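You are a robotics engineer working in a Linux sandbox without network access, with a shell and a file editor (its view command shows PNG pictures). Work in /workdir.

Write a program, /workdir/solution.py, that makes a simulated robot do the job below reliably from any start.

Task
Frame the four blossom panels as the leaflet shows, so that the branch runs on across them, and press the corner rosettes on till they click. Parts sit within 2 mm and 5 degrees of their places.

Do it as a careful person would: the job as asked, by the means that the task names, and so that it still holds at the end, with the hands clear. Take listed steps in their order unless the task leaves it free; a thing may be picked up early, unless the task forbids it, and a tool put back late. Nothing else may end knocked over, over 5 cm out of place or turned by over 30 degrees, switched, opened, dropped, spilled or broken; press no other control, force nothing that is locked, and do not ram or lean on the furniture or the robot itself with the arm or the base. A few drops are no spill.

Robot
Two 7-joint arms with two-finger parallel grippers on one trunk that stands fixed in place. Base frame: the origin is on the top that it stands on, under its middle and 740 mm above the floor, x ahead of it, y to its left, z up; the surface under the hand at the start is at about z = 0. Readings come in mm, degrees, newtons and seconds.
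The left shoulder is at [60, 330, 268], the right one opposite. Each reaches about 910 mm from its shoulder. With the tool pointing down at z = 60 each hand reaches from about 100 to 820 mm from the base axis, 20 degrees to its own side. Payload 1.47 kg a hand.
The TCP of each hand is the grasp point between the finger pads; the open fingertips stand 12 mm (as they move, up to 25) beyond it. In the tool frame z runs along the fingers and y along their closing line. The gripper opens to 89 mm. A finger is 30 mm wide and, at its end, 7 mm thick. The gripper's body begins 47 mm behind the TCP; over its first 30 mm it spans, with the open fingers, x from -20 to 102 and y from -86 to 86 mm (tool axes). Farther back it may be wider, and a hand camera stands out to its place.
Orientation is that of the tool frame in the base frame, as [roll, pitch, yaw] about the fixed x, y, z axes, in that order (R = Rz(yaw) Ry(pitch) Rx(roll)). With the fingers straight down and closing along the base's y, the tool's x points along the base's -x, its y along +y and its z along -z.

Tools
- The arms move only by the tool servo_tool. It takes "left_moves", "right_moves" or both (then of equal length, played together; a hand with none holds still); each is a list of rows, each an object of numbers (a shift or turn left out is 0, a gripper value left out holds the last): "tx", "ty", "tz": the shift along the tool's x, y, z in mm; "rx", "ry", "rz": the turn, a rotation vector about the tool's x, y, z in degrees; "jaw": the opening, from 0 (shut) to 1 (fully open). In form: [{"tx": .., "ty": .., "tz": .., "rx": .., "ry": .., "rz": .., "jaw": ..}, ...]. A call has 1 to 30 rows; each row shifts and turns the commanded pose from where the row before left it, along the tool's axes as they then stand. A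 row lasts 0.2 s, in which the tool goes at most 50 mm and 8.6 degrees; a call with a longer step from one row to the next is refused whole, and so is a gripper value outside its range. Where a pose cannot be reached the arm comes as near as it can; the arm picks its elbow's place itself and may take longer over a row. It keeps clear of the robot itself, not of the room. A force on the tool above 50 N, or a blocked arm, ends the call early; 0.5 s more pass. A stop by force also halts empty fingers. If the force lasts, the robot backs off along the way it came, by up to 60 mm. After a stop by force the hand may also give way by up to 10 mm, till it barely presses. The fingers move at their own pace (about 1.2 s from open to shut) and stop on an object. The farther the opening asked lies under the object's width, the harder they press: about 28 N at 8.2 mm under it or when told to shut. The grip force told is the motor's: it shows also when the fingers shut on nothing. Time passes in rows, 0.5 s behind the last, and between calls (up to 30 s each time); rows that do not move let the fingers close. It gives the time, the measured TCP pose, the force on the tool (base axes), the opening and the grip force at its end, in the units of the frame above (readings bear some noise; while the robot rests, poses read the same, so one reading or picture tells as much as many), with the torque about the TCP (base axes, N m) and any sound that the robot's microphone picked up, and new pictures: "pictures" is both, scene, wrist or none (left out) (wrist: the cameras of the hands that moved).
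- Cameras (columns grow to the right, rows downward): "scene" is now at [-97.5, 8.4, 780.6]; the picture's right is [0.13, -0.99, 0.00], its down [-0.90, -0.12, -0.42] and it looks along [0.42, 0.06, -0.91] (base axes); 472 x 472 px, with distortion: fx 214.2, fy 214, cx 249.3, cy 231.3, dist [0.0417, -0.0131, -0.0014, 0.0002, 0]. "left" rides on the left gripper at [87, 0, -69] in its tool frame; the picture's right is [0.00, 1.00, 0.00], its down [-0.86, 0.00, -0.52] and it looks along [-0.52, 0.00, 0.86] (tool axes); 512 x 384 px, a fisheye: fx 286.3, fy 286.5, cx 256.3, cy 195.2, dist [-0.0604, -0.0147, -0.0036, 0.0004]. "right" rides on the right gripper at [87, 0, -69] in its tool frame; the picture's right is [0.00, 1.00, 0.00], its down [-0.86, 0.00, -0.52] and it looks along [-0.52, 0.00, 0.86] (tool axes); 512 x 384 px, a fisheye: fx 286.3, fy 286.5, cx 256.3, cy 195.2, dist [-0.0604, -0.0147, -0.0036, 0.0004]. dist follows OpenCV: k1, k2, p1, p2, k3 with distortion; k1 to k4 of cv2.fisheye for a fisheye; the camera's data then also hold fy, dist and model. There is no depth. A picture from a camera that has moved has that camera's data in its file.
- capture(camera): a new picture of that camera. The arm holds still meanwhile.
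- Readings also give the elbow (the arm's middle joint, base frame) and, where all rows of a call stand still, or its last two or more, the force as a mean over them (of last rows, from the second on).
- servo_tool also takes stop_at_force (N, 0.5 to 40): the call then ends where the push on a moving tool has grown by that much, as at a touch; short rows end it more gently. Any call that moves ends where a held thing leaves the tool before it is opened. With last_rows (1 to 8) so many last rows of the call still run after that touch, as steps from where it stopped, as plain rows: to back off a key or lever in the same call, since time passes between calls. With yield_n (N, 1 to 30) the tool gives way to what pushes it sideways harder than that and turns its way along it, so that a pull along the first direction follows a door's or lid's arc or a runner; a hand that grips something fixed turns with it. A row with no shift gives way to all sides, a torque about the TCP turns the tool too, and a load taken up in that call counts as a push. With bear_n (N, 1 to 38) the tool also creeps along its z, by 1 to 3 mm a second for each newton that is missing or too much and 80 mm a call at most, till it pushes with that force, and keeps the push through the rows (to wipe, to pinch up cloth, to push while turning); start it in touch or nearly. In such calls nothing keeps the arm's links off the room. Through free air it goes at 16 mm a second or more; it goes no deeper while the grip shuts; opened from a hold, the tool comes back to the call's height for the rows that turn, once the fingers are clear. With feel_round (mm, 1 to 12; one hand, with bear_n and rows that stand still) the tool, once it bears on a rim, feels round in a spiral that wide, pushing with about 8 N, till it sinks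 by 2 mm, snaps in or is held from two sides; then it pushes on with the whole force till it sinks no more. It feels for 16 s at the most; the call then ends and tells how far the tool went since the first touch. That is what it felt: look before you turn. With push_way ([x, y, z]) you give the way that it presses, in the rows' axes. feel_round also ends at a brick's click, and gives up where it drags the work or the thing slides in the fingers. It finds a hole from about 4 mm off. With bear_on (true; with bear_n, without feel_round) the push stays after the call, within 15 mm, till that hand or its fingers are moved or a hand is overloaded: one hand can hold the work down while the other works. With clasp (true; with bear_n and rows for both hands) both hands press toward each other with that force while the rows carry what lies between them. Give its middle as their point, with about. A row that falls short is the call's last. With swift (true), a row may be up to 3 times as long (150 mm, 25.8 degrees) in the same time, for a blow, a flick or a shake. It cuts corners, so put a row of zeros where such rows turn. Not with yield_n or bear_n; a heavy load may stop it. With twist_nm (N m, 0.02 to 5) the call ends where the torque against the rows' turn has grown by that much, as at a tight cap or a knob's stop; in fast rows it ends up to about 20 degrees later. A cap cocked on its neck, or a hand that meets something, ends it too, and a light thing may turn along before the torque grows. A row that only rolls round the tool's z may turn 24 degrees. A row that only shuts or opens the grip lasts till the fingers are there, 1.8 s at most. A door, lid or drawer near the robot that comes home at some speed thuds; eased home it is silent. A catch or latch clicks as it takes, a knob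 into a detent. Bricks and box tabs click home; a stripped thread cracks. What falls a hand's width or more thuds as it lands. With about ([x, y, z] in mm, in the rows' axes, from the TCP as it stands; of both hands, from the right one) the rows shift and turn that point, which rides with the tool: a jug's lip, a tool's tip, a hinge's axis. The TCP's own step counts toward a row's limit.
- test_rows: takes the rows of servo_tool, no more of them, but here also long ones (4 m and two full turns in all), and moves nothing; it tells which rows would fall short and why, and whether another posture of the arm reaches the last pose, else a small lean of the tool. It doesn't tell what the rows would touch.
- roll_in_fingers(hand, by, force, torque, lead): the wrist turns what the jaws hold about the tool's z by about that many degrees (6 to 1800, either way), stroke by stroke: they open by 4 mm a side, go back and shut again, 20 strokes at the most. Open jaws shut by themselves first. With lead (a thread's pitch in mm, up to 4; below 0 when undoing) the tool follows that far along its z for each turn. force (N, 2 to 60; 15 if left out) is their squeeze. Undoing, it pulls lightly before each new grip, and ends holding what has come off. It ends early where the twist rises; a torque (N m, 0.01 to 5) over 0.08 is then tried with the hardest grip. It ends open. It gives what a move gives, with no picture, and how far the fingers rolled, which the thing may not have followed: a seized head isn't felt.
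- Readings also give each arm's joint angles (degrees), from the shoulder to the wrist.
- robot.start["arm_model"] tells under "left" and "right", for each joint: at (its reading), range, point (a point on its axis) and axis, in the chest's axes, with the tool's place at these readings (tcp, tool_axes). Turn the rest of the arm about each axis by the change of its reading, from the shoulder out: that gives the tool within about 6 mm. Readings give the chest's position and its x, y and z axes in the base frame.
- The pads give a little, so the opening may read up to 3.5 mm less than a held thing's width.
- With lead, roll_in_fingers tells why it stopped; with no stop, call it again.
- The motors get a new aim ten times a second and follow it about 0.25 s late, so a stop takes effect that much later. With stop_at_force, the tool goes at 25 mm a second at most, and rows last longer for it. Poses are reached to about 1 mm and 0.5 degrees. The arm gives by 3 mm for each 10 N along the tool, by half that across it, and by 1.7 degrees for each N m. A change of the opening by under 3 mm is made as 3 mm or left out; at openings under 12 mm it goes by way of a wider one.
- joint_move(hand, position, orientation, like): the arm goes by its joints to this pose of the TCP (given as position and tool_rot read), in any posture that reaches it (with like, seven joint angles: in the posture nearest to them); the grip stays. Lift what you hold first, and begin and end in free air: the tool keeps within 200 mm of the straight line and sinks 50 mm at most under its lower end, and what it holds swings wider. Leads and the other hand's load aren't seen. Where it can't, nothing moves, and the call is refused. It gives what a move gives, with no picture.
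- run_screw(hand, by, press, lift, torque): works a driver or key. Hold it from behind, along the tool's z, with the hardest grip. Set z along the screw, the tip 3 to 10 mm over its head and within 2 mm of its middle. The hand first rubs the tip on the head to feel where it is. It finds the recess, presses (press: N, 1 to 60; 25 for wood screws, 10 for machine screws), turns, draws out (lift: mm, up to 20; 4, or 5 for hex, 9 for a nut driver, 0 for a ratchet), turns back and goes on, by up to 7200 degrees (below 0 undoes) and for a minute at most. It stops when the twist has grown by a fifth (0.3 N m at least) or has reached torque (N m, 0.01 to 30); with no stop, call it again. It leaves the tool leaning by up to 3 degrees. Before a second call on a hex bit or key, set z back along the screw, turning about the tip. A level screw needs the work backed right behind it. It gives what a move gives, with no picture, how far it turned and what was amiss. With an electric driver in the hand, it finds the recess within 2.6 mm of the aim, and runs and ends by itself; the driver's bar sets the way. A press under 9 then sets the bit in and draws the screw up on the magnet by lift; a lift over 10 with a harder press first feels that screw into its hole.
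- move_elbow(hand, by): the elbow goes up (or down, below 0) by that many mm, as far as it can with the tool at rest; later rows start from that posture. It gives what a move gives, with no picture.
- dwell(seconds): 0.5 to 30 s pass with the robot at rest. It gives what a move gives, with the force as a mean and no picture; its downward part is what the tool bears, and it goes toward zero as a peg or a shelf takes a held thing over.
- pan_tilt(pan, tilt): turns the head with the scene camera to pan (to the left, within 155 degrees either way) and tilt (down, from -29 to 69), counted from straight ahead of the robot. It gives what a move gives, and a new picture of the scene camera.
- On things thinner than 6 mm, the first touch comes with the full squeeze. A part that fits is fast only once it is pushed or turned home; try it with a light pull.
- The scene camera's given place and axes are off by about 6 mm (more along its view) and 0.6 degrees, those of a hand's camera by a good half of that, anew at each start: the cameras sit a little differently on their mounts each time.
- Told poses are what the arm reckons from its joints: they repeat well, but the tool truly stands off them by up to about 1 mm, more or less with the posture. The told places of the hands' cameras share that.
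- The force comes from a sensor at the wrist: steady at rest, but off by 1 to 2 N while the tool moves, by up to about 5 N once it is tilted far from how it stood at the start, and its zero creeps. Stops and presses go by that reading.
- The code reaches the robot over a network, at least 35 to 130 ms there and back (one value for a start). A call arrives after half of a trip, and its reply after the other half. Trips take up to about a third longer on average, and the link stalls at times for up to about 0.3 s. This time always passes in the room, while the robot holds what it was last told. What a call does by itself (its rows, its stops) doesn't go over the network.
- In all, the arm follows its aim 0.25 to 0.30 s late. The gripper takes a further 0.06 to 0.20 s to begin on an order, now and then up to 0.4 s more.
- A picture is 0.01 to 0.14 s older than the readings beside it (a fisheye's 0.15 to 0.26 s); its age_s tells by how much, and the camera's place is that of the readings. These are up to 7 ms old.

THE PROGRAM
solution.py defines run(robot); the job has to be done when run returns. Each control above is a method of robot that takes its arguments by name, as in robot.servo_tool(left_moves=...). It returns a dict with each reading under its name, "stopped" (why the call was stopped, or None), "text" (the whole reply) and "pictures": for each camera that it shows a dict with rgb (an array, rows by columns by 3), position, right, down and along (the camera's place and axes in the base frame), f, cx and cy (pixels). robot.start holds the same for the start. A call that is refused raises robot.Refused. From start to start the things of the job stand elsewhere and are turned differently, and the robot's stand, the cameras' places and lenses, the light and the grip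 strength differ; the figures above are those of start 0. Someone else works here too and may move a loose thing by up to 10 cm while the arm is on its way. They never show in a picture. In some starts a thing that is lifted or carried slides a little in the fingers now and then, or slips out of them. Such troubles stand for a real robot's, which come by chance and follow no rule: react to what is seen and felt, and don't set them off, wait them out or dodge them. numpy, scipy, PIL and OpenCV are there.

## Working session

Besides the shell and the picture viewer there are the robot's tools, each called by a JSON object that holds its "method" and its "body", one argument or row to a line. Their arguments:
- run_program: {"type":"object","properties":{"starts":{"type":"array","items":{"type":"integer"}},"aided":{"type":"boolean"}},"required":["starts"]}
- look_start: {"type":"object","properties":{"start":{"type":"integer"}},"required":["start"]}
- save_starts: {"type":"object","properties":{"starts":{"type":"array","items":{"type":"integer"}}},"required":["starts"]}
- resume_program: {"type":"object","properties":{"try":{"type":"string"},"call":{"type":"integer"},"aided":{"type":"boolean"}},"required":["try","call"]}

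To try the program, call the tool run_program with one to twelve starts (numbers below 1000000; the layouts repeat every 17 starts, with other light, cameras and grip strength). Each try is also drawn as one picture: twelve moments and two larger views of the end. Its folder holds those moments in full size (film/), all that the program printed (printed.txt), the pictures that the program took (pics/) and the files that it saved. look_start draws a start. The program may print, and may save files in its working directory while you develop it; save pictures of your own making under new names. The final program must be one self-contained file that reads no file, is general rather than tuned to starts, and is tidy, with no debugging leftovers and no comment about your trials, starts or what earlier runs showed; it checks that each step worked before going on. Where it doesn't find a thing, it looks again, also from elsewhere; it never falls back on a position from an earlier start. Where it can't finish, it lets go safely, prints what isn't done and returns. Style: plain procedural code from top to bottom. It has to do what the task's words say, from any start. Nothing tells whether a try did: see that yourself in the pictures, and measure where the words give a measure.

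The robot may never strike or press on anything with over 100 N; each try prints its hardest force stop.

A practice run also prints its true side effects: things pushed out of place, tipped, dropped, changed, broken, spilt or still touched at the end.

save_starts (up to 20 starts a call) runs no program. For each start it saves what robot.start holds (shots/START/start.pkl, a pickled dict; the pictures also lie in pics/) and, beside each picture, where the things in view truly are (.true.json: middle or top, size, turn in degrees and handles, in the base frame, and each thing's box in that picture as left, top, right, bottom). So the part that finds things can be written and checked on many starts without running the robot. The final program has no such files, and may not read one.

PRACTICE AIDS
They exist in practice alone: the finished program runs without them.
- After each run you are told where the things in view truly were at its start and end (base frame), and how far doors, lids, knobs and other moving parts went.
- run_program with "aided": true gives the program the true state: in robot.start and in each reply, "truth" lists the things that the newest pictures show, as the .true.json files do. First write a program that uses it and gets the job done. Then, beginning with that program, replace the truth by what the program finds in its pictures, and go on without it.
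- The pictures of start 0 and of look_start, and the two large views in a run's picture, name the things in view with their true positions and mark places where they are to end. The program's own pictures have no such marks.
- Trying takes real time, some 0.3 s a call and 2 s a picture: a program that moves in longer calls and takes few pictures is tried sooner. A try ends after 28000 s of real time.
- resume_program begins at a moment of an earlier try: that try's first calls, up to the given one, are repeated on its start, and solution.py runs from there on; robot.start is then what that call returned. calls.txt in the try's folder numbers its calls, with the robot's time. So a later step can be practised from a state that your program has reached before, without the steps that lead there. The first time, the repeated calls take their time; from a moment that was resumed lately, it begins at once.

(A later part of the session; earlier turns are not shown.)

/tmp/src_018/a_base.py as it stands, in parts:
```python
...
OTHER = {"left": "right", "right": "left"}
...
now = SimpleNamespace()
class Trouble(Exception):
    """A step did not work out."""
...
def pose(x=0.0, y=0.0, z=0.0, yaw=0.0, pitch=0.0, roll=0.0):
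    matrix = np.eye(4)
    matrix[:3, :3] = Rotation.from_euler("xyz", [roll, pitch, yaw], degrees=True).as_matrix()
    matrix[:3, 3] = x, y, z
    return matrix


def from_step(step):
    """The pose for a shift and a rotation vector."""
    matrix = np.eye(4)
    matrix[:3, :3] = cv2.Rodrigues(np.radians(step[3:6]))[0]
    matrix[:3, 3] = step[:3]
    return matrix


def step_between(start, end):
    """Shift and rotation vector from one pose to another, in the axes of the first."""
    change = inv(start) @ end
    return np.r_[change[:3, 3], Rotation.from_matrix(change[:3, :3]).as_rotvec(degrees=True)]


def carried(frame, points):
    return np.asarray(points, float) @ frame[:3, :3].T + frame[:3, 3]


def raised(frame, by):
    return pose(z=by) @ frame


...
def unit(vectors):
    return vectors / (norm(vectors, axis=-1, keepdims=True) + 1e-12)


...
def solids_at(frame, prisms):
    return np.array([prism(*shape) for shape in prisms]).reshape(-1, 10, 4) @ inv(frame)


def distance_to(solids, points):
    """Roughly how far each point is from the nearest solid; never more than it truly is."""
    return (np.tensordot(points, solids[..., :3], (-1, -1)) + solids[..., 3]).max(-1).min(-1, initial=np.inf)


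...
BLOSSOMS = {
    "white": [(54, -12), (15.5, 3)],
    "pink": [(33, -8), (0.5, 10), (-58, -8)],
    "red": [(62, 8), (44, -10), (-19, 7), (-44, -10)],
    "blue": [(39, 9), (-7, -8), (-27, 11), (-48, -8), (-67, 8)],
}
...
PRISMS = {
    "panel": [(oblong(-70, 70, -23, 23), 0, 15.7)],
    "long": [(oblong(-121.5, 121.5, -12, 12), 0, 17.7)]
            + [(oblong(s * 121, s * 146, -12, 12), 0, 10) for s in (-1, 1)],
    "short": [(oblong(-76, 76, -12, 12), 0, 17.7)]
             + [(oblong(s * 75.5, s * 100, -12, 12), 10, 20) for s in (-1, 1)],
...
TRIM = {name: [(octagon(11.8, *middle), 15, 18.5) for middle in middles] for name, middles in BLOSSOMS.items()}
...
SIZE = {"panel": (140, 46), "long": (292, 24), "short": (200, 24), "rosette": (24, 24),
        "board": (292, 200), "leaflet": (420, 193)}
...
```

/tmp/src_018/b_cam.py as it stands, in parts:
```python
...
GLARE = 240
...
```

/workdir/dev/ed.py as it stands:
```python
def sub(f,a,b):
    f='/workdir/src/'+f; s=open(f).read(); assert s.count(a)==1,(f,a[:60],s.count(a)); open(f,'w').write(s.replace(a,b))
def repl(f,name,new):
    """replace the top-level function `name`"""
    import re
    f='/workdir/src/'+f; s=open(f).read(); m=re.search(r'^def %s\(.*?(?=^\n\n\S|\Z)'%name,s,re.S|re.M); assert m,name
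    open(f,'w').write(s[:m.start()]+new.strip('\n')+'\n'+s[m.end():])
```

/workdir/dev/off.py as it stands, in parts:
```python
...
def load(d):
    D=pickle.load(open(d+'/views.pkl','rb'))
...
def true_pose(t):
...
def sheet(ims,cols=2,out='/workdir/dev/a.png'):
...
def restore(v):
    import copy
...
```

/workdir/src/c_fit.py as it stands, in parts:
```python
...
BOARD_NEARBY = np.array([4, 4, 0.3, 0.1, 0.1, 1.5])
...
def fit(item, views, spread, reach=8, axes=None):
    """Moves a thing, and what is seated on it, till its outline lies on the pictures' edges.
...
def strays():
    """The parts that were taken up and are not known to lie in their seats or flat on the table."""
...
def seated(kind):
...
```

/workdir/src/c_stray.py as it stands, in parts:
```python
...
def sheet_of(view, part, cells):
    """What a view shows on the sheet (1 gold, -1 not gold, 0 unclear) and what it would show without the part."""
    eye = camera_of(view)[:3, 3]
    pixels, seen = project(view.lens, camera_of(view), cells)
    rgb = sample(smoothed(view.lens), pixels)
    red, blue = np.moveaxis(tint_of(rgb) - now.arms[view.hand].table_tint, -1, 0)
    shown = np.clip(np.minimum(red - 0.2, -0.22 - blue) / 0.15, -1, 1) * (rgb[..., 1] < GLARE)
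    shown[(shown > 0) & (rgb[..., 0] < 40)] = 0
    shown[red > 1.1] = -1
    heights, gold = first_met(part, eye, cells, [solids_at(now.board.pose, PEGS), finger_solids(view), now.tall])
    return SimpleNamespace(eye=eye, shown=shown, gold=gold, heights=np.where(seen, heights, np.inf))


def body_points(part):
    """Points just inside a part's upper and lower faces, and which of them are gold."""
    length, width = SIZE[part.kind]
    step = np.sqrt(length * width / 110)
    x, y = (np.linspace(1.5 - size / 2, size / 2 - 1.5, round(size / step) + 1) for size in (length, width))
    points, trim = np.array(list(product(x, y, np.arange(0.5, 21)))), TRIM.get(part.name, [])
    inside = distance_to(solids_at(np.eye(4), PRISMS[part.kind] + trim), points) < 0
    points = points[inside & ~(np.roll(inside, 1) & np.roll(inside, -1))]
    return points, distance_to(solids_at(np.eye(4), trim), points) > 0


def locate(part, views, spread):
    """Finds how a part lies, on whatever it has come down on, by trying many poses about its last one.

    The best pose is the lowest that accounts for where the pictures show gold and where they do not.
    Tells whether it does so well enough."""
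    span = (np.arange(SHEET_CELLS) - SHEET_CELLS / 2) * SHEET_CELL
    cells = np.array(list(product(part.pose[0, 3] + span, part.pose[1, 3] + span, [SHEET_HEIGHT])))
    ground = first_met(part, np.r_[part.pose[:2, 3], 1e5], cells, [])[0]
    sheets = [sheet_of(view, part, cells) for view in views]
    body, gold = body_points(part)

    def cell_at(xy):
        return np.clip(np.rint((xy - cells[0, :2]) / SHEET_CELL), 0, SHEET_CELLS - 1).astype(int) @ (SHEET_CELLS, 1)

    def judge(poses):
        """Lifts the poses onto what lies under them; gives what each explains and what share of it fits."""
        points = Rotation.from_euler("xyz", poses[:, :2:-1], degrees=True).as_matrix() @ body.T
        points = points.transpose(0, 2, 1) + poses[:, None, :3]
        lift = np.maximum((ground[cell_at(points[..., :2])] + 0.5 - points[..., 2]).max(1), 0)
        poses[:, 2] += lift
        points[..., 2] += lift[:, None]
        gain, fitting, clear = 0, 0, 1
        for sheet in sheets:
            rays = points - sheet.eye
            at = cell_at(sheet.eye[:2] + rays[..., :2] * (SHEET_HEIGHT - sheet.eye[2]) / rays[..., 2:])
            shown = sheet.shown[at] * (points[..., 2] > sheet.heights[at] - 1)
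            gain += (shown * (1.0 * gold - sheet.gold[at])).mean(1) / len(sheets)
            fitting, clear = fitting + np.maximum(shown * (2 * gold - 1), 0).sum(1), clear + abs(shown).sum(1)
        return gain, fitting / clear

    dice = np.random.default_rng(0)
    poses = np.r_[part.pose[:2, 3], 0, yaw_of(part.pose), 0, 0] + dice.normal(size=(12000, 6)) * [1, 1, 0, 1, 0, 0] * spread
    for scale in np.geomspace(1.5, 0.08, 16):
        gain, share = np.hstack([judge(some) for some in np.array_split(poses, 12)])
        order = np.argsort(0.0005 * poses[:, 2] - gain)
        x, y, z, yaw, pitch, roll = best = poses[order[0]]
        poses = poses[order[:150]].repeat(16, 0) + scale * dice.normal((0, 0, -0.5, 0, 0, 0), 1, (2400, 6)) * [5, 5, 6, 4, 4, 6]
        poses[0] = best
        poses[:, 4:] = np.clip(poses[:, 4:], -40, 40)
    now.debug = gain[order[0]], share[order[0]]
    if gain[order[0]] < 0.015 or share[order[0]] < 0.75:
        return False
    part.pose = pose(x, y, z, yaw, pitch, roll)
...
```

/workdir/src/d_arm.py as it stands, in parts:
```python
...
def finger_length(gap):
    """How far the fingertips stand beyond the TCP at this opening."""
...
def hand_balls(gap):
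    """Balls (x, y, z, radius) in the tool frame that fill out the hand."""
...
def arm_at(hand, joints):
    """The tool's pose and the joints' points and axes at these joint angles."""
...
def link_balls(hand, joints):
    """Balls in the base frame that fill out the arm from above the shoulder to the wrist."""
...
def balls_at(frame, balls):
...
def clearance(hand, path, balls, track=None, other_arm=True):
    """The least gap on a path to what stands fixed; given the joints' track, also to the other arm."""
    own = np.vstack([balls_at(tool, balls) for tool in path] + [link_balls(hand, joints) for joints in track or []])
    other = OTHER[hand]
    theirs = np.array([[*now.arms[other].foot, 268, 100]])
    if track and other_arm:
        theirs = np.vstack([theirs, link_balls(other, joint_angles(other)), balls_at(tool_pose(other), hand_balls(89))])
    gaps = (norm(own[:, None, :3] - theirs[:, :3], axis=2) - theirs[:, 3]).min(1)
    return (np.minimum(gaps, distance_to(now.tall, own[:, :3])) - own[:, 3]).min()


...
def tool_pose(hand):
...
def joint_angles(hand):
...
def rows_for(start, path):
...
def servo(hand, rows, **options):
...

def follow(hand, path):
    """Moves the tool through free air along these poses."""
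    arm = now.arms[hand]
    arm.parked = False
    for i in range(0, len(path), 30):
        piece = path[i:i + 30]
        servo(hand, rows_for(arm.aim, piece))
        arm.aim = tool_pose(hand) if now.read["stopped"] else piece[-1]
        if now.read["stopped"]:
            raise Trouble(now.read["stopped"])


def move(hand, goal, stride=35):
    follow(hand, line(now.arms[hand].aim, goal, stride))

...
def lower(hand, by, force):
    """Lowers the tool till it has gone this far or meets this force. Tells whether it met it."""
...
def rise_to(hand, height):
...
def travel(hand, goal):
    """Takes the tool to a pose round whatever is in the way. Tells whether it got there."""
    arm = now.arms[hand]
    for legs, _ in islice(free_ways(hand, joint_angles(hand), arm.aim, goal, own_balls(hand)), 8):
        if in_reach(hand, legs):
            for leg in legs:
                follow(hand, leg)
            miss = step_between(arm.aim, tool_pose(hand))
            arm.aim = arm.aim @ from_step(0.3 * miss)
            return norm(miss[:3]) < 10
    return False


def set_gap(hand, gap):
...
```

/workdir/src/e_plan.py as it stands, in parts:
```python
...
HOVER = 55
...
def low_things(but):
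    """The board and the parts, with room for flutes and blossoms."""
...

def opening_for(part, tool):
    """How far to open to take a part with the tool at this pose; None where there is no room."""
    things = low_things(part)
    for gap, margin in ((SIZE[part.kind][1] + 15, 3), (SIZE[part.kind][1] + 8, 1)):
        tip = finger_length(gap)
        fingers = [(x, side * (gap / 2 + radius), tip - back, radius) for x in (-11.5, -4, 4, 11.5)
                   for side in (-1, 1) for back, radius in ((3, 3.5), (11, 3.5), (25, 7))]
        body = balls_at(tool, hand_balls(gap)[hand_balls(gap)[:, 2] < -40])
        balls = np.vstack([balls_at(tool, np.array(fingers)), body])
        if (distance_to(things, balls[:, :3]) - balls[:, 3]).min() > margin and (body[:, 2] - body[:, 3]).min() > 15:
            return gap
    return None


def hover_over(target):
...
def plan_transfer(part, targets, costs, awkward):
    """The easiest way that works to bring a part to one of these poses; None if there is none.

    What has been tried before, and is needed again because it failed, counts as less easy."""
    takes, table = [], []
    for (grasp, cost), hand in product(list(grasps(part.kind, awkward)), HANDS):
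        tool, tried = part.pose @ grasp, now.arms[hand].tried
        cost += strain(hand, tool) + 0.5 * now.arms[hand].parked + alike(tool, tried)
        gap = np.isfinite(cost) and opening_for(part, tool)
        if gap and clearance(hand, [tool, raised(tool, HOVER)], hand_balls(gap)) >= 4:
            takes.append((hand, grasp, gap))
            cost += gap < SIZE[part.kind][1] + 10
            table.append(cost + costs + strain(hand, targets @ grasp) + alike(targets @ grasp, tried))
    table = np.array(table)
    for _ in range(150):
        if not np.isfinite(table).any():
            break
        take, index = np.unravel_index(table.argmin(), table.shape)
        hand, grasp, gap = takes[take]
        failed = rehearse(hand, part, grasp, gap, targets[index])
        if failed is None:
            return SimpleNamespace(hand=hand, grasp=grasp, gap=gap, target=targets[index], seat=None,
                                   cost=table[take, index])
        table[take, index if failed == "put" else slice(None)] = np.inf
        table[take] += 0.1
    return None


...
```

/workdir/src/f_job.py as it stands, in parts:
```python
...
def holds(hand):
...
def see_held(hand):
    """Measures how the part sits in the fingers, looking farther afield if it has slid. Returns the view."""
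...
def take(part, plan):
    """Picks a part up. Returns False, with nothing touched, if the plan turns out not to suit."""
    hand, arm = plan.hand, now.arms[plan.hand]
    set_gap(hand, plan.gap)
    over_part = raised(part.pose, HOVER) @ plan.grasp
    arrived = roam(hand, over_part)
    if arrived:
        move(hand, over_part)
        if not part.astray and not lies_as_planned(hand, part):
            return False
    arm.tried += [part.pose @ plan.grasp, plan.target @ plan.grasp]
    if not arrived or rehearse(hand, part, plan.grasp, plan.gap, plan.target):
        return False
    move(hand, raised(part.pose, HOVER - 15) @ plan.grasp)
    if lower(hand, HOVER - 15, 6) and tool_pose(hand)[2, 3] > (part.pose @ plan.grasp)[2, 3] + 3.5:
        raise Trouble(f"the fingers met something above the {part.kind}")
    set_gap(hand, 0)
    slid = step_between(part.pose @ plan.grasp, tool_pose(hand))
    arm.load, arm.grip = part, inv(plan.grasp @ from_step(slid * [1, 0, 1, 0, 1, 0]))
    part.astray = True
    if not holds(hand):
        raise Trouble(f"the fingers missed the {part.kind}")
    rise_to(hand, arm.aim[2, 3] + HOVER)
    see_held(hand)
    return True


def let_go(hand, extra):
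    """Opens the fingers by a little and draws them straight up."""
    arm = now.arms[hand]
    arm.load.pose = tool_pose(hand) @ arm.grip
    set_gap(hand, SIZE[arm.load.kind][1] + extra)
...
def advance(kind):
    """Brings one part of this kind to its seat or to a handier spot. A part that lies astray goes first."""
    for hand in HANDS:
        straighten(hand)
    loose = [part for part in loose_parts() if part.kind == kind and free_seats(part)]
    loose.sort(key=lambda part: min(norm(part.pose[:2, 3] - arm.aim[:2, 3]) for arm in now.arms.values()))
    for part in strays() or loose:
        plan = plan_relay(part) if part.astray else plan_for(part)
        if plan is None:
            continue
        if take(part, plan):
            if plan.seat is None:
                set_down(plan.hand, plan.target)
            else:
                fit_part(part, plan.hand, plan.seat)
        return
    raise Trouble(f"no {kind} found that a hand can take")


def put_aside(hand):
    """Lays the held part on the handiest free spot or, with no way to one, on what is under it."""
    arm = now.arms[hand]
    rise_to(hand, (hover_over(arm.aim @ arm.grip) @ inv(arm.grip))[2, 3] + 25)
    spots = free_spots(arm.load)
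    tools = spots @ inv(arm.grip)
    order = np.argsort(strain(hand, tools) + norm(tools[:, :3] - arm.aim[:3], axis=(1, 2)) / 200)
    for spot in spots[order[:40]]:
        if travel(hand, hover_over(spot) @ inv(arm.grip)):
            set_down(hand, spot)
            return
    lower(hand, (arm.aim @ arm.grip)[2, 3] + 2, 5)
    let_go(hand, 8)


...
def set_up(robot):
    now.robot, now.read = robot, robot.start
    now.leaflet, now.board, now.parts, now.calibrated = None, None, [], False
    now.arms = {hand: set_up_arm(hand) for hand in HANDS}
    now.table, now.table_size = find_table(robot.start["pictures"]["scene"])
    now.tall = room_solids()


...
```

View /workdir/dev/a.png

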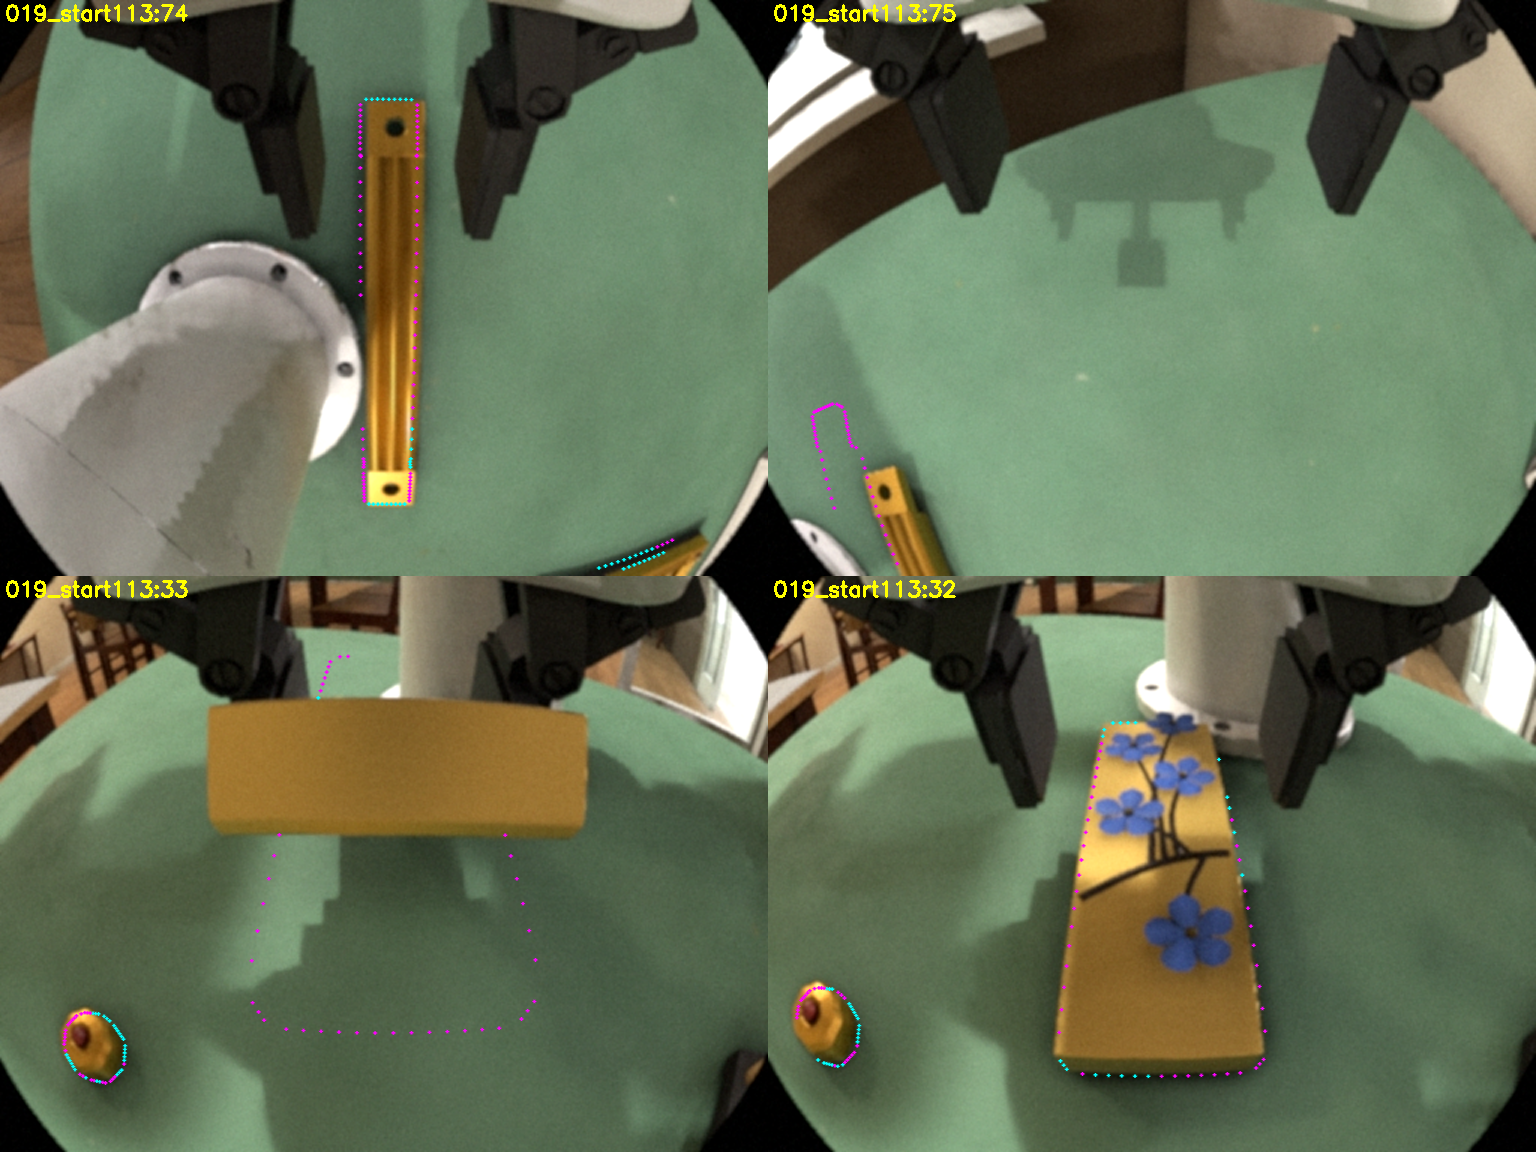

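```bash
cd /workdir && awk '$1>=679 && $1<=820' runs/019_start116/log.txt | grep -v TEST | cut -c1-260 | head -40; awk '$1>=679 && $1<=703' runs/019_start116/log.txt | grep TEST | cut -c1-230 | awk 'NR<4||NR%25==0'; head -3 runs/019_start116/calls.txt; awk -F'[ \t]+' '{print}' runs/019_start116/calls.txt | grep -v test_rows | grep -E " (68[0-9]|69[0-9]|70[0-9]|81[0-9])\.[0-9]" | cut -c1-140
```

```text
  679 v88    fit board q1.00 [0.2, -0.2, 0.1, -0.0, 0.0, 0.1]
  679 v88   off_seat rosette [1.1, 2.8] [-0.4, 1.1, 2.7, -0.5, 0.1, -0.1]
  682 v89    fit board q0.97 [0.5, -0.0, -0.1, 0.0, -0.1, 0.1]
  684 v89   no travel right [671.0, 76.0, 96.0, -76.0, 0.0, -0.0]
  685 v89   no travel right [671.0, 76.0, 96.0, -46.0, 0.0, -0.0]
  687 v89   no travel right [671.0, 76.0, 96.0, -106.0, 0.0, -0.0]
  688 v89   no travel right [671.0, 76.0, 96.0, -118.0, 0.0, -0.0]
  689 v89   no travel right [671.0, 76.0, 96.0, -16.0, 0.0, -0.0]
  691 v89   no travel right [671.0, 76.0, 96.0, 14.0, 0.0, -0.0]
  692 v89   no travel right [671.0, 76.0, 96.0, -136.0, 0.0, -0.0]
  693 v89   no travel right [671.0, 76.0, 96.0, 44.0, 0.0, -0.0]
  695 v89   no travel right [671.0, 76.0, 96.0, 74.0, 0.0, -0.0]
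  696 v89   no travel right [671.0, 76.0, 96.0, 134.0, 0.0, -0.0]
  697 v89   no travel right [671.0, 76.0, 96.0, 164.0, 0.0, 0.0]
  701 v89   elbow right 60 48 20 73 -6 58 106 -> 60 46 20 72 -6 62 106 [2.5, -1.3, 14.0, 0.1, 0.2, -0.0] 
  702 v89   !! right None snap [221.4, 321.2, 70.2] 2
  707 v89   lower 43.0 True [226.0, 327.2, 68.0] F [0.0, -1.5, 3.1] 
  708 v89   press (np.float64(44.229494812859116), '')
  709 v89   no travel right [671.0, 76.0, 96.0, -76.0, 0.0, -0.0]
  710 v89   no travel right [671.0, 76.0, 96.0, -46.0, 0.0, -0.0]
  712 v89   no travel right [671.0, 76.0, 96.0, -106.0, 0.0, -0.0]
  713 v89   no travel right [671.0, 76.0, 96.0, -106.0, 0.0, -0.0]
  714 v89   no travel right [671.0, 76.0, 96.0, -16.0, 0.0, -0.0]
  716 v89   no travel right [671.0, 76.0, 96.0, 14.0, 0.0, -0.0]
  717 v89   no travel right [671.0, 76.0, 96.0, -136.0, 0.0, -0.0]
  718 v89   no travel right [671.0, 76.0, 96.0, 44.0, 0.0, -0.0]
  720 v89   no travel right [671.0, 76.0, 96.0, 74.0, 0.0, -0.0]
  721 v89   no travel right [671.0, 76.0, 96.0, 134.0, 0.0, -0.0]
  723 v89   no travel right [671.0, 76.0, 96.0, 164.0, 0.0, 0.0]
  733 v89   lower 43.0 False [230.7, 334.5, 60.2] F [3.6, 4.5, 24.8] 
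  734 v89   press (np.float64(36.42949481285912), '')
  734 v89 TROUBLE the rosette is not on its peg
  736 v89   no travel right [620.0, 76.0, 140.0, -86.0, 0.0, -0.0]
  736 v89   no travel right [611.0, 76.0, 200.0, -86.0, 0.0, -0.0]
  736 v89   no travel right [551.0, 76.0, 260.0, -86.0, 0.0, -0.0]
  736 v89   no travel right [620.0, 76.0, 140.0, 24.0, 0.0, -0.0]
  736 v89   no travel right [611.0, 76.0, 200.0, 24.0, 0.0, -0.0]
  736 v89   no travel right [551.0, 76.0, 260.0, 24.0, 0.0, -0.0]
  736 v89   no travel right [620.0, 76.0, 140.0, 134.0, 0.0, -0.0]
  736 v89   no travel right [611.0, 76.0, 200.0, 134.0, 0.0, -0.0]
  684 v89   TEST ['right_moves'] 6 right hand would fall short: row 1, 2, 3, 4, 5, 6 (row 1: the arm would meet the other arm; short by 2.0 mm and 3.0 degrees; no clear posture reaches the last pose from here; it does with the too
  684 v89   TEST ['right_moves'] 6 right hand would fall short: row 1, 2, 3, 4, 5, 6 (row 1: the arm would meet the other arm; short by 2.0 mm and 3.0 degrees; no clear posture reaches the last pose from here; it does with the too
  684 v89   TEST ['right_moves'] 6 right hand would fall short: row 1, 2, 3, 4, 5, 6 (row 1: the arm would meet the other arm; short by 2.0 mm and 3.0 degrees; no clear posture reaches the last pose from here; it does with the too
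  688 v89   TEST ['right_moves'] 2 right hand would fall short: row 1, 2 (row 1: the arm would meet the other arm; short by 15.0 mm and 5.0 degrees; no clear posture reaches the last pose from here; it does with the tool turned by
  692 v89   TEST ['right_moves'] 3 right hand would fall short: row 1, 2, 3 (row 1: the arm would meet the other arm; short by 10.0 mm and 7.0 degrees; no clear posture reaches the last pose from here; it does with the tool turned
  696 v89   TEST ['right_moves'] 23 right hand would fall short: row 1, 2, 3, 4, 5, 6, 7, 8, 9, 10, 11, 12, 13, 14, 15, 16, 17, 18, 19, 20, 21, 22, 23 (row 1: the arm would meet the other arm; short by 71.0 mm and 0.0 degrees; no 
1 0.1 s test_rows
2 0.9 s servo_tool
3 6.3 s servo_tool
575 680.2 s servo_tool
576 681.2 s servo_tool
577 682.1 s servo_tool
578 683.7 s servo_tool
587 685.1 s servo_tool
596 686.6 s servo_tool
605 687.9 s servo_tool
614 689.2 s servo_tool
623 690.6 s servo_tool
632 692.0 s servo_tool
641 693.3 s servo_tool
650 694.7 s servo_tool
655 695.8 s servo_tool
664 697.3 s servo_tool
673 698.7 s servo_tool
675 699.8 s servo_tool
676 700.9 s servo_tool
678 702.0 s servo_tool
679 706.9 s servo_tool
680 708.0 s servo_tool
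681 708.8 s servo_tool
972 811.0 s servo_tool
974 812.3 s servo_tool
975 815.9 s servo_tool
976 816.9 s servo_tool
```

```bash
cd /workdir && cat > dev/t.py <<'E'
from sim import *
def detail(v,hand):
    now.read=v.read; q=joint_angles(hand); o=OTHER[hand]
    own=np.vstack([balls_at(tool_pose(hand),hand_balls(v.gap)),link_balls(hand,q)])
    th=np.vstack([[*now.arms[o].foot,268,100],link_balls(o,joint_angles(o))])
    g=norm(own[:,None,:3]-th[:,:3],axis=2)-th[:,3]-own[:,3:]
    i,j=np.unravel_index(g.argmin(),g.shape)
    print(hand,q.round(),joint_angles(o).round(),'gap %.0f'%g.min(),i,own[i].round(),j,th[j].round(),'per theirs',g.min(0).round())
V=load('runs/019_start113'); 
for i in (32,33): detail(V[i],'left')
V=load('runs/019_start116')
for i in (83,84,86,89): detail(V[i],V[i].hand)
print(arm_at('left',joint_angles('left'))[1].round())
E
python3 dev/t.py; awk '$1>=770 && $1<=826' runs/019_start116/log.txt | grep -v -E "TEST|no travel" | cut -c1-330; cat runs/*/log.txt | grep -o "would meet the other arm" | wc -l
```

```text
left [ 50.  56.  38.  73. -23.  58. 109.] [-68. -41.  -2. 135.  -1.  86.   1.] gap 29 1 [ 232. -312.  234.   48.] 0 [  60. -330.  268.  100.] per theirs [ 29. 141. 168. 175. 196. 215. 233. 264. 249.]
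left [ 50.  55.  40.  72. -24.  61. 110.] [-68. -41.  -2. 135.  -1.  86.   1.] gap 21 0 [ 223. -317.  207.   54.] 0 [  60. -330.  268.  100.] per theirs [ 21. 131. 158. 162. 180. 197. 216. 247. 236.]
right [ 59.   5.  17. 135.  -2.  52.   1.] [-68. -41.  -1. 135.  -1.  86.   1.] gap 123 2 [170.  85. 315.  50.] 0 [ 60. 330. 268. 100.] per theirs [123. 138. 154. 182. 228. 284. 337. 393. 425.]
right [ 64.  45.  14.  78.   1.  53. 114.] [-68. -41.  -1. 135.  -1.  86.   1.] gap 32 0 [237. 305. 217.  54.] 0 [ 60. 330. 268. 100.] per theirs [ 32. 114. 129. 145. 172. 200. 220. 253. 248.]
right [ 62.  48.  16.  77.  -3.  52. 116.] [-68. -41.  -1. 135.  -1.  86.   1.] gap 38 0 [236. 308. 196.  54.] 0 [ 60. 330. 268. 100.] per theirs [ 38. 124. 138. 158. 187. 214. 233. 265. 254.]
right [ 61.  43.  19.  77.  -4.  57. 118.] [-68. -41.  -1. 135.  -1.  86.   1.] gap 22 0 [233. 305. 249.  54.] 0 [ 60. 330. 268. 100.] per theirs [ 22. 105. 122. 129. 150. 172. 193. 228. 232.]
[[ 60. 330. 268.]
 [ 60. 330. 268.]
 [-13. 151. 488.]
 [  1. 188. 523.]
 [125. 512. 577.]
 [125. 512. 577.]
 [152. 583. 480.]]
  770 v92 LOCATE rosette True [0.37, 0.87] [211.2, 309.9, 36.2] [-25.6, 0.7, 45.0] 3
  784 v92   elbow left 0 -62 -37 132 -33 102 42 -> -68 -41 -2 135 -1 86 1 [-0.3, -0.3, -0.2, -0.1, 0.1, -0.1] 
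  811 v92   elbow right 58 45 22 78 -7 56 107 -> 58 44 22 78 -7 57 107 [5.2, -1.1, 32.4, 0.3, -0.1, -0.1] 
  816 v92   !! right stopped in row 16 (right hand): the force on the tool passed its limit at 50 N (the readings are from after the stop); the commanded pose is now the measured one None [222.5, 323.4, 60.6] 29
  816 v92 TROUBLE stopped in row 16 (right hand): the force on the tool passed its limit at 50 N (the readings are from after the stop); the commanded pose is now the measured one
  817 v92   elbow right 58 49 21 78 -7 50 107 -> 58 44 22 76 -6 56 107 [6.3, 0.9, 33.6, 0.1, 0.1, -0.0] 
  817 v92   elbow right 58 44 22 76 -6 56 107 -> 58 44 22 76 -6 56 107 [6.3, 0.9, 33.6, 0.1, 0.1, -0.0] 
  817 v92   elbow right 58 44 22 76 -6 56 107 -> 58 44 22 76 -6 56 107 [6.3, 0.9, 33.6, 0.1, 0.1, -0.0] 
  817 v92   elbow right 58 44 22 76 -6 56 107 -> 58 44 22 76 -6 56 107 [6.3, 0.9, 33.6, 0.1, 0.1, -0.0] 
  817 v92   elbow right 58 44 22 76 -6 56 107 -> 58 44 22 76 -6 56 107 [6.3, 0.9, 33.6, 0.1, 0.1, -0.0] 
  817 v92   elbow right 58 44 22 76 -6 56 107 -> 58 44 22 76 -6 56 107 [6.3, 0.9, 33.6, 0.1, 0.1, -0.0] 
  817 v92   elbow right 58 44 22 76 -6 56 107 -> 58 44 22 76 -6 56 107 [6.3, 0.9, 33.6, 0.1, 0.1, -0.0] 
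  817 v92   elbow right 58 44 22 76 -6 56 107 -> 58 44 22 76 -6 56 107 [6.3, 0.9, 33.6, 0.1, 0.1, -0.0] 
  826 v92 STRAY PLAN rosette (12.0, 'left', 'gap', 39, 'grasp', [6.0, -0.0, 31.0], 'pick', [146.0, -2.0, 64.0, -154.0, -38.0, 33.0])
1115
```

```bash
cd /workdir && PYTHONPATH=dev python3 - <<'E'
from ed import *
sub('d_arm.py','268, 100]])','268, 128]])')
sub('d_arm.py','- own[:, 3]).min()\n','- own[:, 3]).min() + now.daring\n')
repl('d_arm.py','follow','''
def follow(hand, path):
    """Moves the tool through free air along these poses. Where it falls short, its aim is what it reached."""
    arm = now.arms[hand]
    arm.parked = False
    for i in range(0, len(path), 30):
        piece = path[i:i + 30]
        servo(hand, rows_for(arm.aim, piece))
        miss = step_between(piece[-1], tool_pose(hand))
        short = norm(miss[:3]) > 5 or norm(miss[3:]) > 2
        arm.aim = tool_pose(hand) if short or now.read["stopped"] else piece[-1]
        if now.read["stopped"]:
            raise Trouble(now.read["stopped"])
''')
sub('d_arm.py','''            miss = step_between(arm.aim, tool_pose(hand))
            arm.aim = arm.aim @ from_step(0.3 * miss)
            return norm(miss[:3]) < 10''','''            arm.aim = arm.aim @ from_step(0.3 * step_between(arm.aim, tool_pose(hand)))
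            return norm(step_between(goal, arm.aim)[:3]) < 10''')
repl('e_plan.py','opening_for','''
def opening_for(hand, part, tool):
    """How far to open to take a part with the tool at this pose; None where there is no room."""
    things = low_things(part)
    for gap, margin in ((SIZE[part.kind][1] + 15, 3), (SIZE[part.kind][1] + 8, 1)):
        tip, balls = finger_length(gap), hand_balls(gap)
        fingers = [(x, side * (gap / 2 + radius), tip - back, radius) for x in (-11.5, -4, 4, 11.5)
                   for side in (-1, 1) for back, radius in ((3, 3.5), (11, 3.5), (25, 7))]
        body = balls_at(tool, balls[balls[:, 2] < -40])
        low = np.vstack([balls_at(tool, np.array(fingers)), body])
        if ((distance_to(things, low[:, :3]) - low[:, 3]).min() > margin and (body[:, 2] - body[:, 3]).min() > 15
                and clearance(hand, [tool, raised(tool, HOVER)], balls) >= 4):
            return gap
    return None
''')
sub('e_plan.py','''        gap = np.isfinite(cost) and opening_for(part, tool)
        if gap and clearance(hand, [tool, raised(tool, HOVER)], hand_balls(gap)) >= 4:''','''        gap = np.isfinite(cost) and opening_for(hand, part, tool)
        if gap:''')
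sub('f_job.py','''    for part in strays() or loose:
        plan''','''    for daring, part in product((0, 7), strays() or loose):
        now.daring = daring
        plan''')
sub('f_job.py','''    """Brings one part of this kind to its seat or to a handier spot. A part that lies astray goes first."""''','''    """Brings one part of this kind to its seat or to a handier spot. A part that lies astray goes first.

    Where there is no way with the usual margin round the hand, it dares a few mm less."""''')
sub('f_job.py','now.leaflet, now.board, now.parts, now.calibrated = None, None, [], False','now.leaflet, now.board, now.parts, now.calibrated, now.daring = None, None, [], False, 0')
sub('f_job.py','''    rise_to(hand, arm.aim[2, 3] + HOVER)
    see_held(hand)
    return True''','''    rise_to(hand, arm.aim[2, 3] + HOVER)
    try:
        see_held(hand)
    except Trouble:
        if holds(hand):
            lower(hand, HOVER, 8)
            let_go(hand, 12)
        raise
    return True''')
sub('f_job.py','[2, 3] + 25)\n    spots','[2, 3] + 50)\n    spots')
repl('c_stray.py','body_points','''
def skin(part):
    """Small patches of a part's surface: their middles, their normals times their areas, and which are gold."""
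    size = np.array([*SIZE[part.kind], PRISMS[part.kind][0][2] if part.kind == "panel" else 11 if part.kind == "rosette" else 20])
    counts = np.ceil(size / (size.prod() / 500) ** (1 / 3)).astype(int)
    cell, solids = size / counts, solids_at(np.eye(4), PRISMS[part.kind])
    centres = (np.array(list(np.ndindex(*counts))) + 0.5) * cell - size * (0.5, 0.5, 0)
    centres = centres[distance_to(solids, centres) < 0.1]
    patches = [(centre + way * cell / 2, way * cell.prod() / cell) for way in np.vstack([np.eye(3), -np.eye(3)])
               for centre in centres[distance_to(solids, centres + way * cell) > 0.1]]
    points, areas = np.moveaxis(patches, 1, 0)
    return points, areas, distance_to(solids_at(np.eye(4), TRIM.get(part.name, [])), points) > 0
''')
sub('c_stray.py','body, gold = body_points(part)','body, areas, gold = skin(part)')
sub('c_stray.py','''        points = Rotation.from_euler("xyz", poses[:, :2:-1], degrees=True).as_matrix() @ body.T
        points = points.transpose(0, 2, 1) + poses[:, None, :3]
''','''        turns = Rotation.from_euler("xyz", poses[:, :2:-1], degrees=True).as_matrix().transpose(0, 2, 1)
        points = body @ turns + poses[:, None, :3]
''')
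sub('c_stray.py','''        gain, fitting, clear = 0, 0, 1
''','''        gain, fitting, clear = 0, 0, 1
''')
sub('c_stray.py','''            shown = sheet.shown[at] * (points[..., 2] > sheet.heights[at] - 1)
            gain += (shown * (1.0 * gold - sheet.gold[at])).mean(1) / len(sheets)
''','''            facing = np.maximum(unit((turns @ (sheet.eye - poses[:, :3])[..., None])[..., 0]) @ areas.T, 0)
            shown = sheet.shown[at] * (points[..., 2] > sheet.heights[at] - 1) * facing
            gain += (shown * (1.0 * gold - sheet.gold[at])).sum(1) / np.prod(SIZE[part.kind]) / len(sheets)
''')
sub('c_stray.py','''    shown = np.clip(np.minimum(red - 0.2, -0.22 - blue) / 0.15, -1, 1) * (rgb[..., 1] < GLARE)
    shown[(shown > 0) & (rgb[..., 0] < 40)] = 0
''','''    shown = np.clip(np.minimum(red - 0.2, -0.22 - blue) / 0.15, -1, 1)
    shown[np.where(shown > 0, rgb[..., 0] < 40, rgb[..., 0] > GLARE)] = 0
''')
E
cat >> src/z_dev.py <<'E'
#DROP
E
cat > dev/drop.py <<'E'
MOST_TROUBLES = 30
_ins, _dropped = insert, {}
def insert(hand, seat):
    arm = now.arms[hand]; part = arm.load; n = len(seated(part.kind))
    key = (part.kind, n)
    if key not in _dropped and key in DROPS:
        _dropped[key] = 1
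        rng = np.random.default_rng(int(now.read['clock'] * 10))
        for _ in range(10):
            goal = pose(*rng.normal(0, 35, 2), rng.uniform(0, 20)) @ hover_over(now.board.pose @ pose(*seat[:2, 3] * -0.3) @ seat @ pose(yaw=rng.normal(0, 20))) @ inv(arm.grip)
            if travel(hand, goal):
                set_gap(hand, 89); servo(hand, [{}] * 3)
                raise Trouble('DROPPED ' + part.name)
    _ins(hand, seat)
DROPS = [('panel', 0), ('panel', 2), ('panel', 3), ('long', 0), ('long', 1), ('short', 0), ('short', 1), ('rosette', 0), ('rosette', 1), ('rosette', 3)]
E
sed -i '/^#DROP$/d' src/z_dev.py
cat > build.sh <<'E'
#!/bin/sh
cd /workdir
cat src/a_base.py src/b_cam.py src/c_fit.py src/c_stray.py src/d_arm.py src/e_plan.py src/f_job.py > solution.py
[ "$1" = final ] || cat src/z_dev.py >> solution.py
[ "$1" = drop ] && cat dev/drop.py >> solution.py
python3 -c "import ast;ast.parse(open('solution.py').read())"
E
./build.sh final
cat > dev/loc.py <<'E'
# usage: loc.py RUN ... : re-runs every locate of these runs and compares with the truth
from off import *
import re
def cases(run):
    d=glob.glob('runs/%s*'%run)[0]; V=load(d)
    for line in open(d+'/log.txt'):
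        m=re.search(r'v(\d+) LOCATE (\w+) (\w+) .* (\d+)$',line)
        if not m: continue
        last,name,n=int(m[1]),m[2],int(m[4]); views=V[last-n+1:last+1]
        restore(views[-1]); p=[p for p in now.parts if getattr(p,'astray',0)][0]
        fit(now.board,views,BOARD_NEARBY,12)
        known=[q for q in now.parts if q is not p]
        T={tuple(t['centre']):t for v in views for t in v.read.get('truth',[]) if short(t['name'])==name or name in BLOSSOMS and short(t['name'])==p.name}
        T=[t for t in T.values() if all(norm(np.array(t['centre'][:2])-q.pose[:2,3])>7 or q.name!=p.name for q in known)]
        yield last,p,views,T[0] if T else None
if __name__=='__main__':
  for run in sys.argv[1:]:
    for last,p,views,t in cases(run):
        g=p.pose; t0=time.time(); ok=locate(p,views,55); c=carried(p.pose,[0,0,{'rosette':7.5,'panel':9.3}.get(p.kind,10)]); e=Rotation.from_matrix(p.pose[:3,:3]).as_euler('xyz',degrees=True)
        s='%s:%d %s n%d %s %s %.0fs'%(run[-3:],last,p.name,len(views),ok,np.round(now.debug,2),time.time()-t0)
        if t:
            _,tc,yaw=true_pose(t); per={'rosette':45,'panel':360}.get(p.kind,180)
            s+=' err %s yaw %.0f | roll/pitch %s true tilt %s z %s | from guess %.0f'%((c-tc).round(1),(e[2]-yaw+per/2)%per-per/2,e[:2].round(),t['tilt'],t['foot_top_z'],norm(g[:2,3]-tc[:2]))
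        else: s+=' no truth %s'%c.round()
        print(s)
E
python3 dev/loc.py 019_start113 019_start116 019_start117; python3 dev/t.py >/dev/null; sh dev/all.sh | grep -E "cpu|Error|REDO"
```

```text
113:77 short n3 True [0.46 0.98] 7s err [ 1.7 -0.3  0.9] yaw 1 | roll/pitch [-2. -0.] true tilt 0 z [0.0, 20.0] | from guess 59
113:80 short n3 True [0.87 0.98] 7s err [2.  0.  2.1] yaw 0 | roll/pitch [10.  0.] true tilt 0 z [0.0, 20.0] | from guess 8
113:83 short n3 True [0.71 0.98] 7s err [3.3 1.  2.5] yaw -1 | roll/pitch [13. -0.] true tilt 0 z [0.0, 20.0] | from guess 7
116:92 rosette n3 True [0.43 0.96] 5s err [-1.9 -0.7  0.6] yaw -22 | roll/pitch [-7. -1.] true tilt 0 z [32.0, 48.0] | from guess 12
116:95 rosette n3 True [0.43 0.96] 5s err [-1.   0.3  0.7] yaw -9 | roll/pitch [-10.  -0.] true tilt 0 z [32.0, 48.0] | from guess 6
117:56 long n6 True [1.05 1.  ] 13s err [ 0.1 -0.9  0.9] yaw 0 | roll/pitch [0. 0.] true tilt 0 z [0.0, 20.0] | from guess 2
0 (10, 6) cpu 3 sim 461 bad 0 
1 (10, 6) cpu 3 sim 459 bad 0 
2 (10, 6) cpu 6 sim 476 bad 0 
3 (10, 6) cpu 2 sim 468 bad 0 
4 (10, 6) cpu 6 sim 505 bad 0 
5 (10, 6) cpu 6 sim 492 bad 0 
6 (10, 6) cpu 3 sim 475 bad 0 
7 (10, 6) cpu 3 sim 484 bad 0 
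8 (10, 6) cpu 3 sim 508 bad 0 
9 (9, 6) cpu 3 sim 470 bad 0 
10 (7, 6) cpu 6 sim 445 bad 0 
11 (10, 6) cpu 15 sim 551 bad 0 
12 (10, 6) cpu 2 sim 446 bad 0 
13 (10, 6) cpu 3 sim 460 bad 0 
14 (7, 6) cpu 4 sim 455 bad 0 
15 (10, 6) cpu 2 sim 446 bad 0 
16 (10, 6) cpu 4 sim 521 bad 0 
```

```bash
cd /workdir && PYTHONPATH=dev python3 - <<'E'
from ed import *
sub('c_stray.py','0.0005 * poses[:, 2] - gain','0.0005 * poses[:, 2] + abs(poses[:, 4:]) @ (0.0005, 0.002) - gain')
E
./build.sh drop
```

```text
(no output)
```

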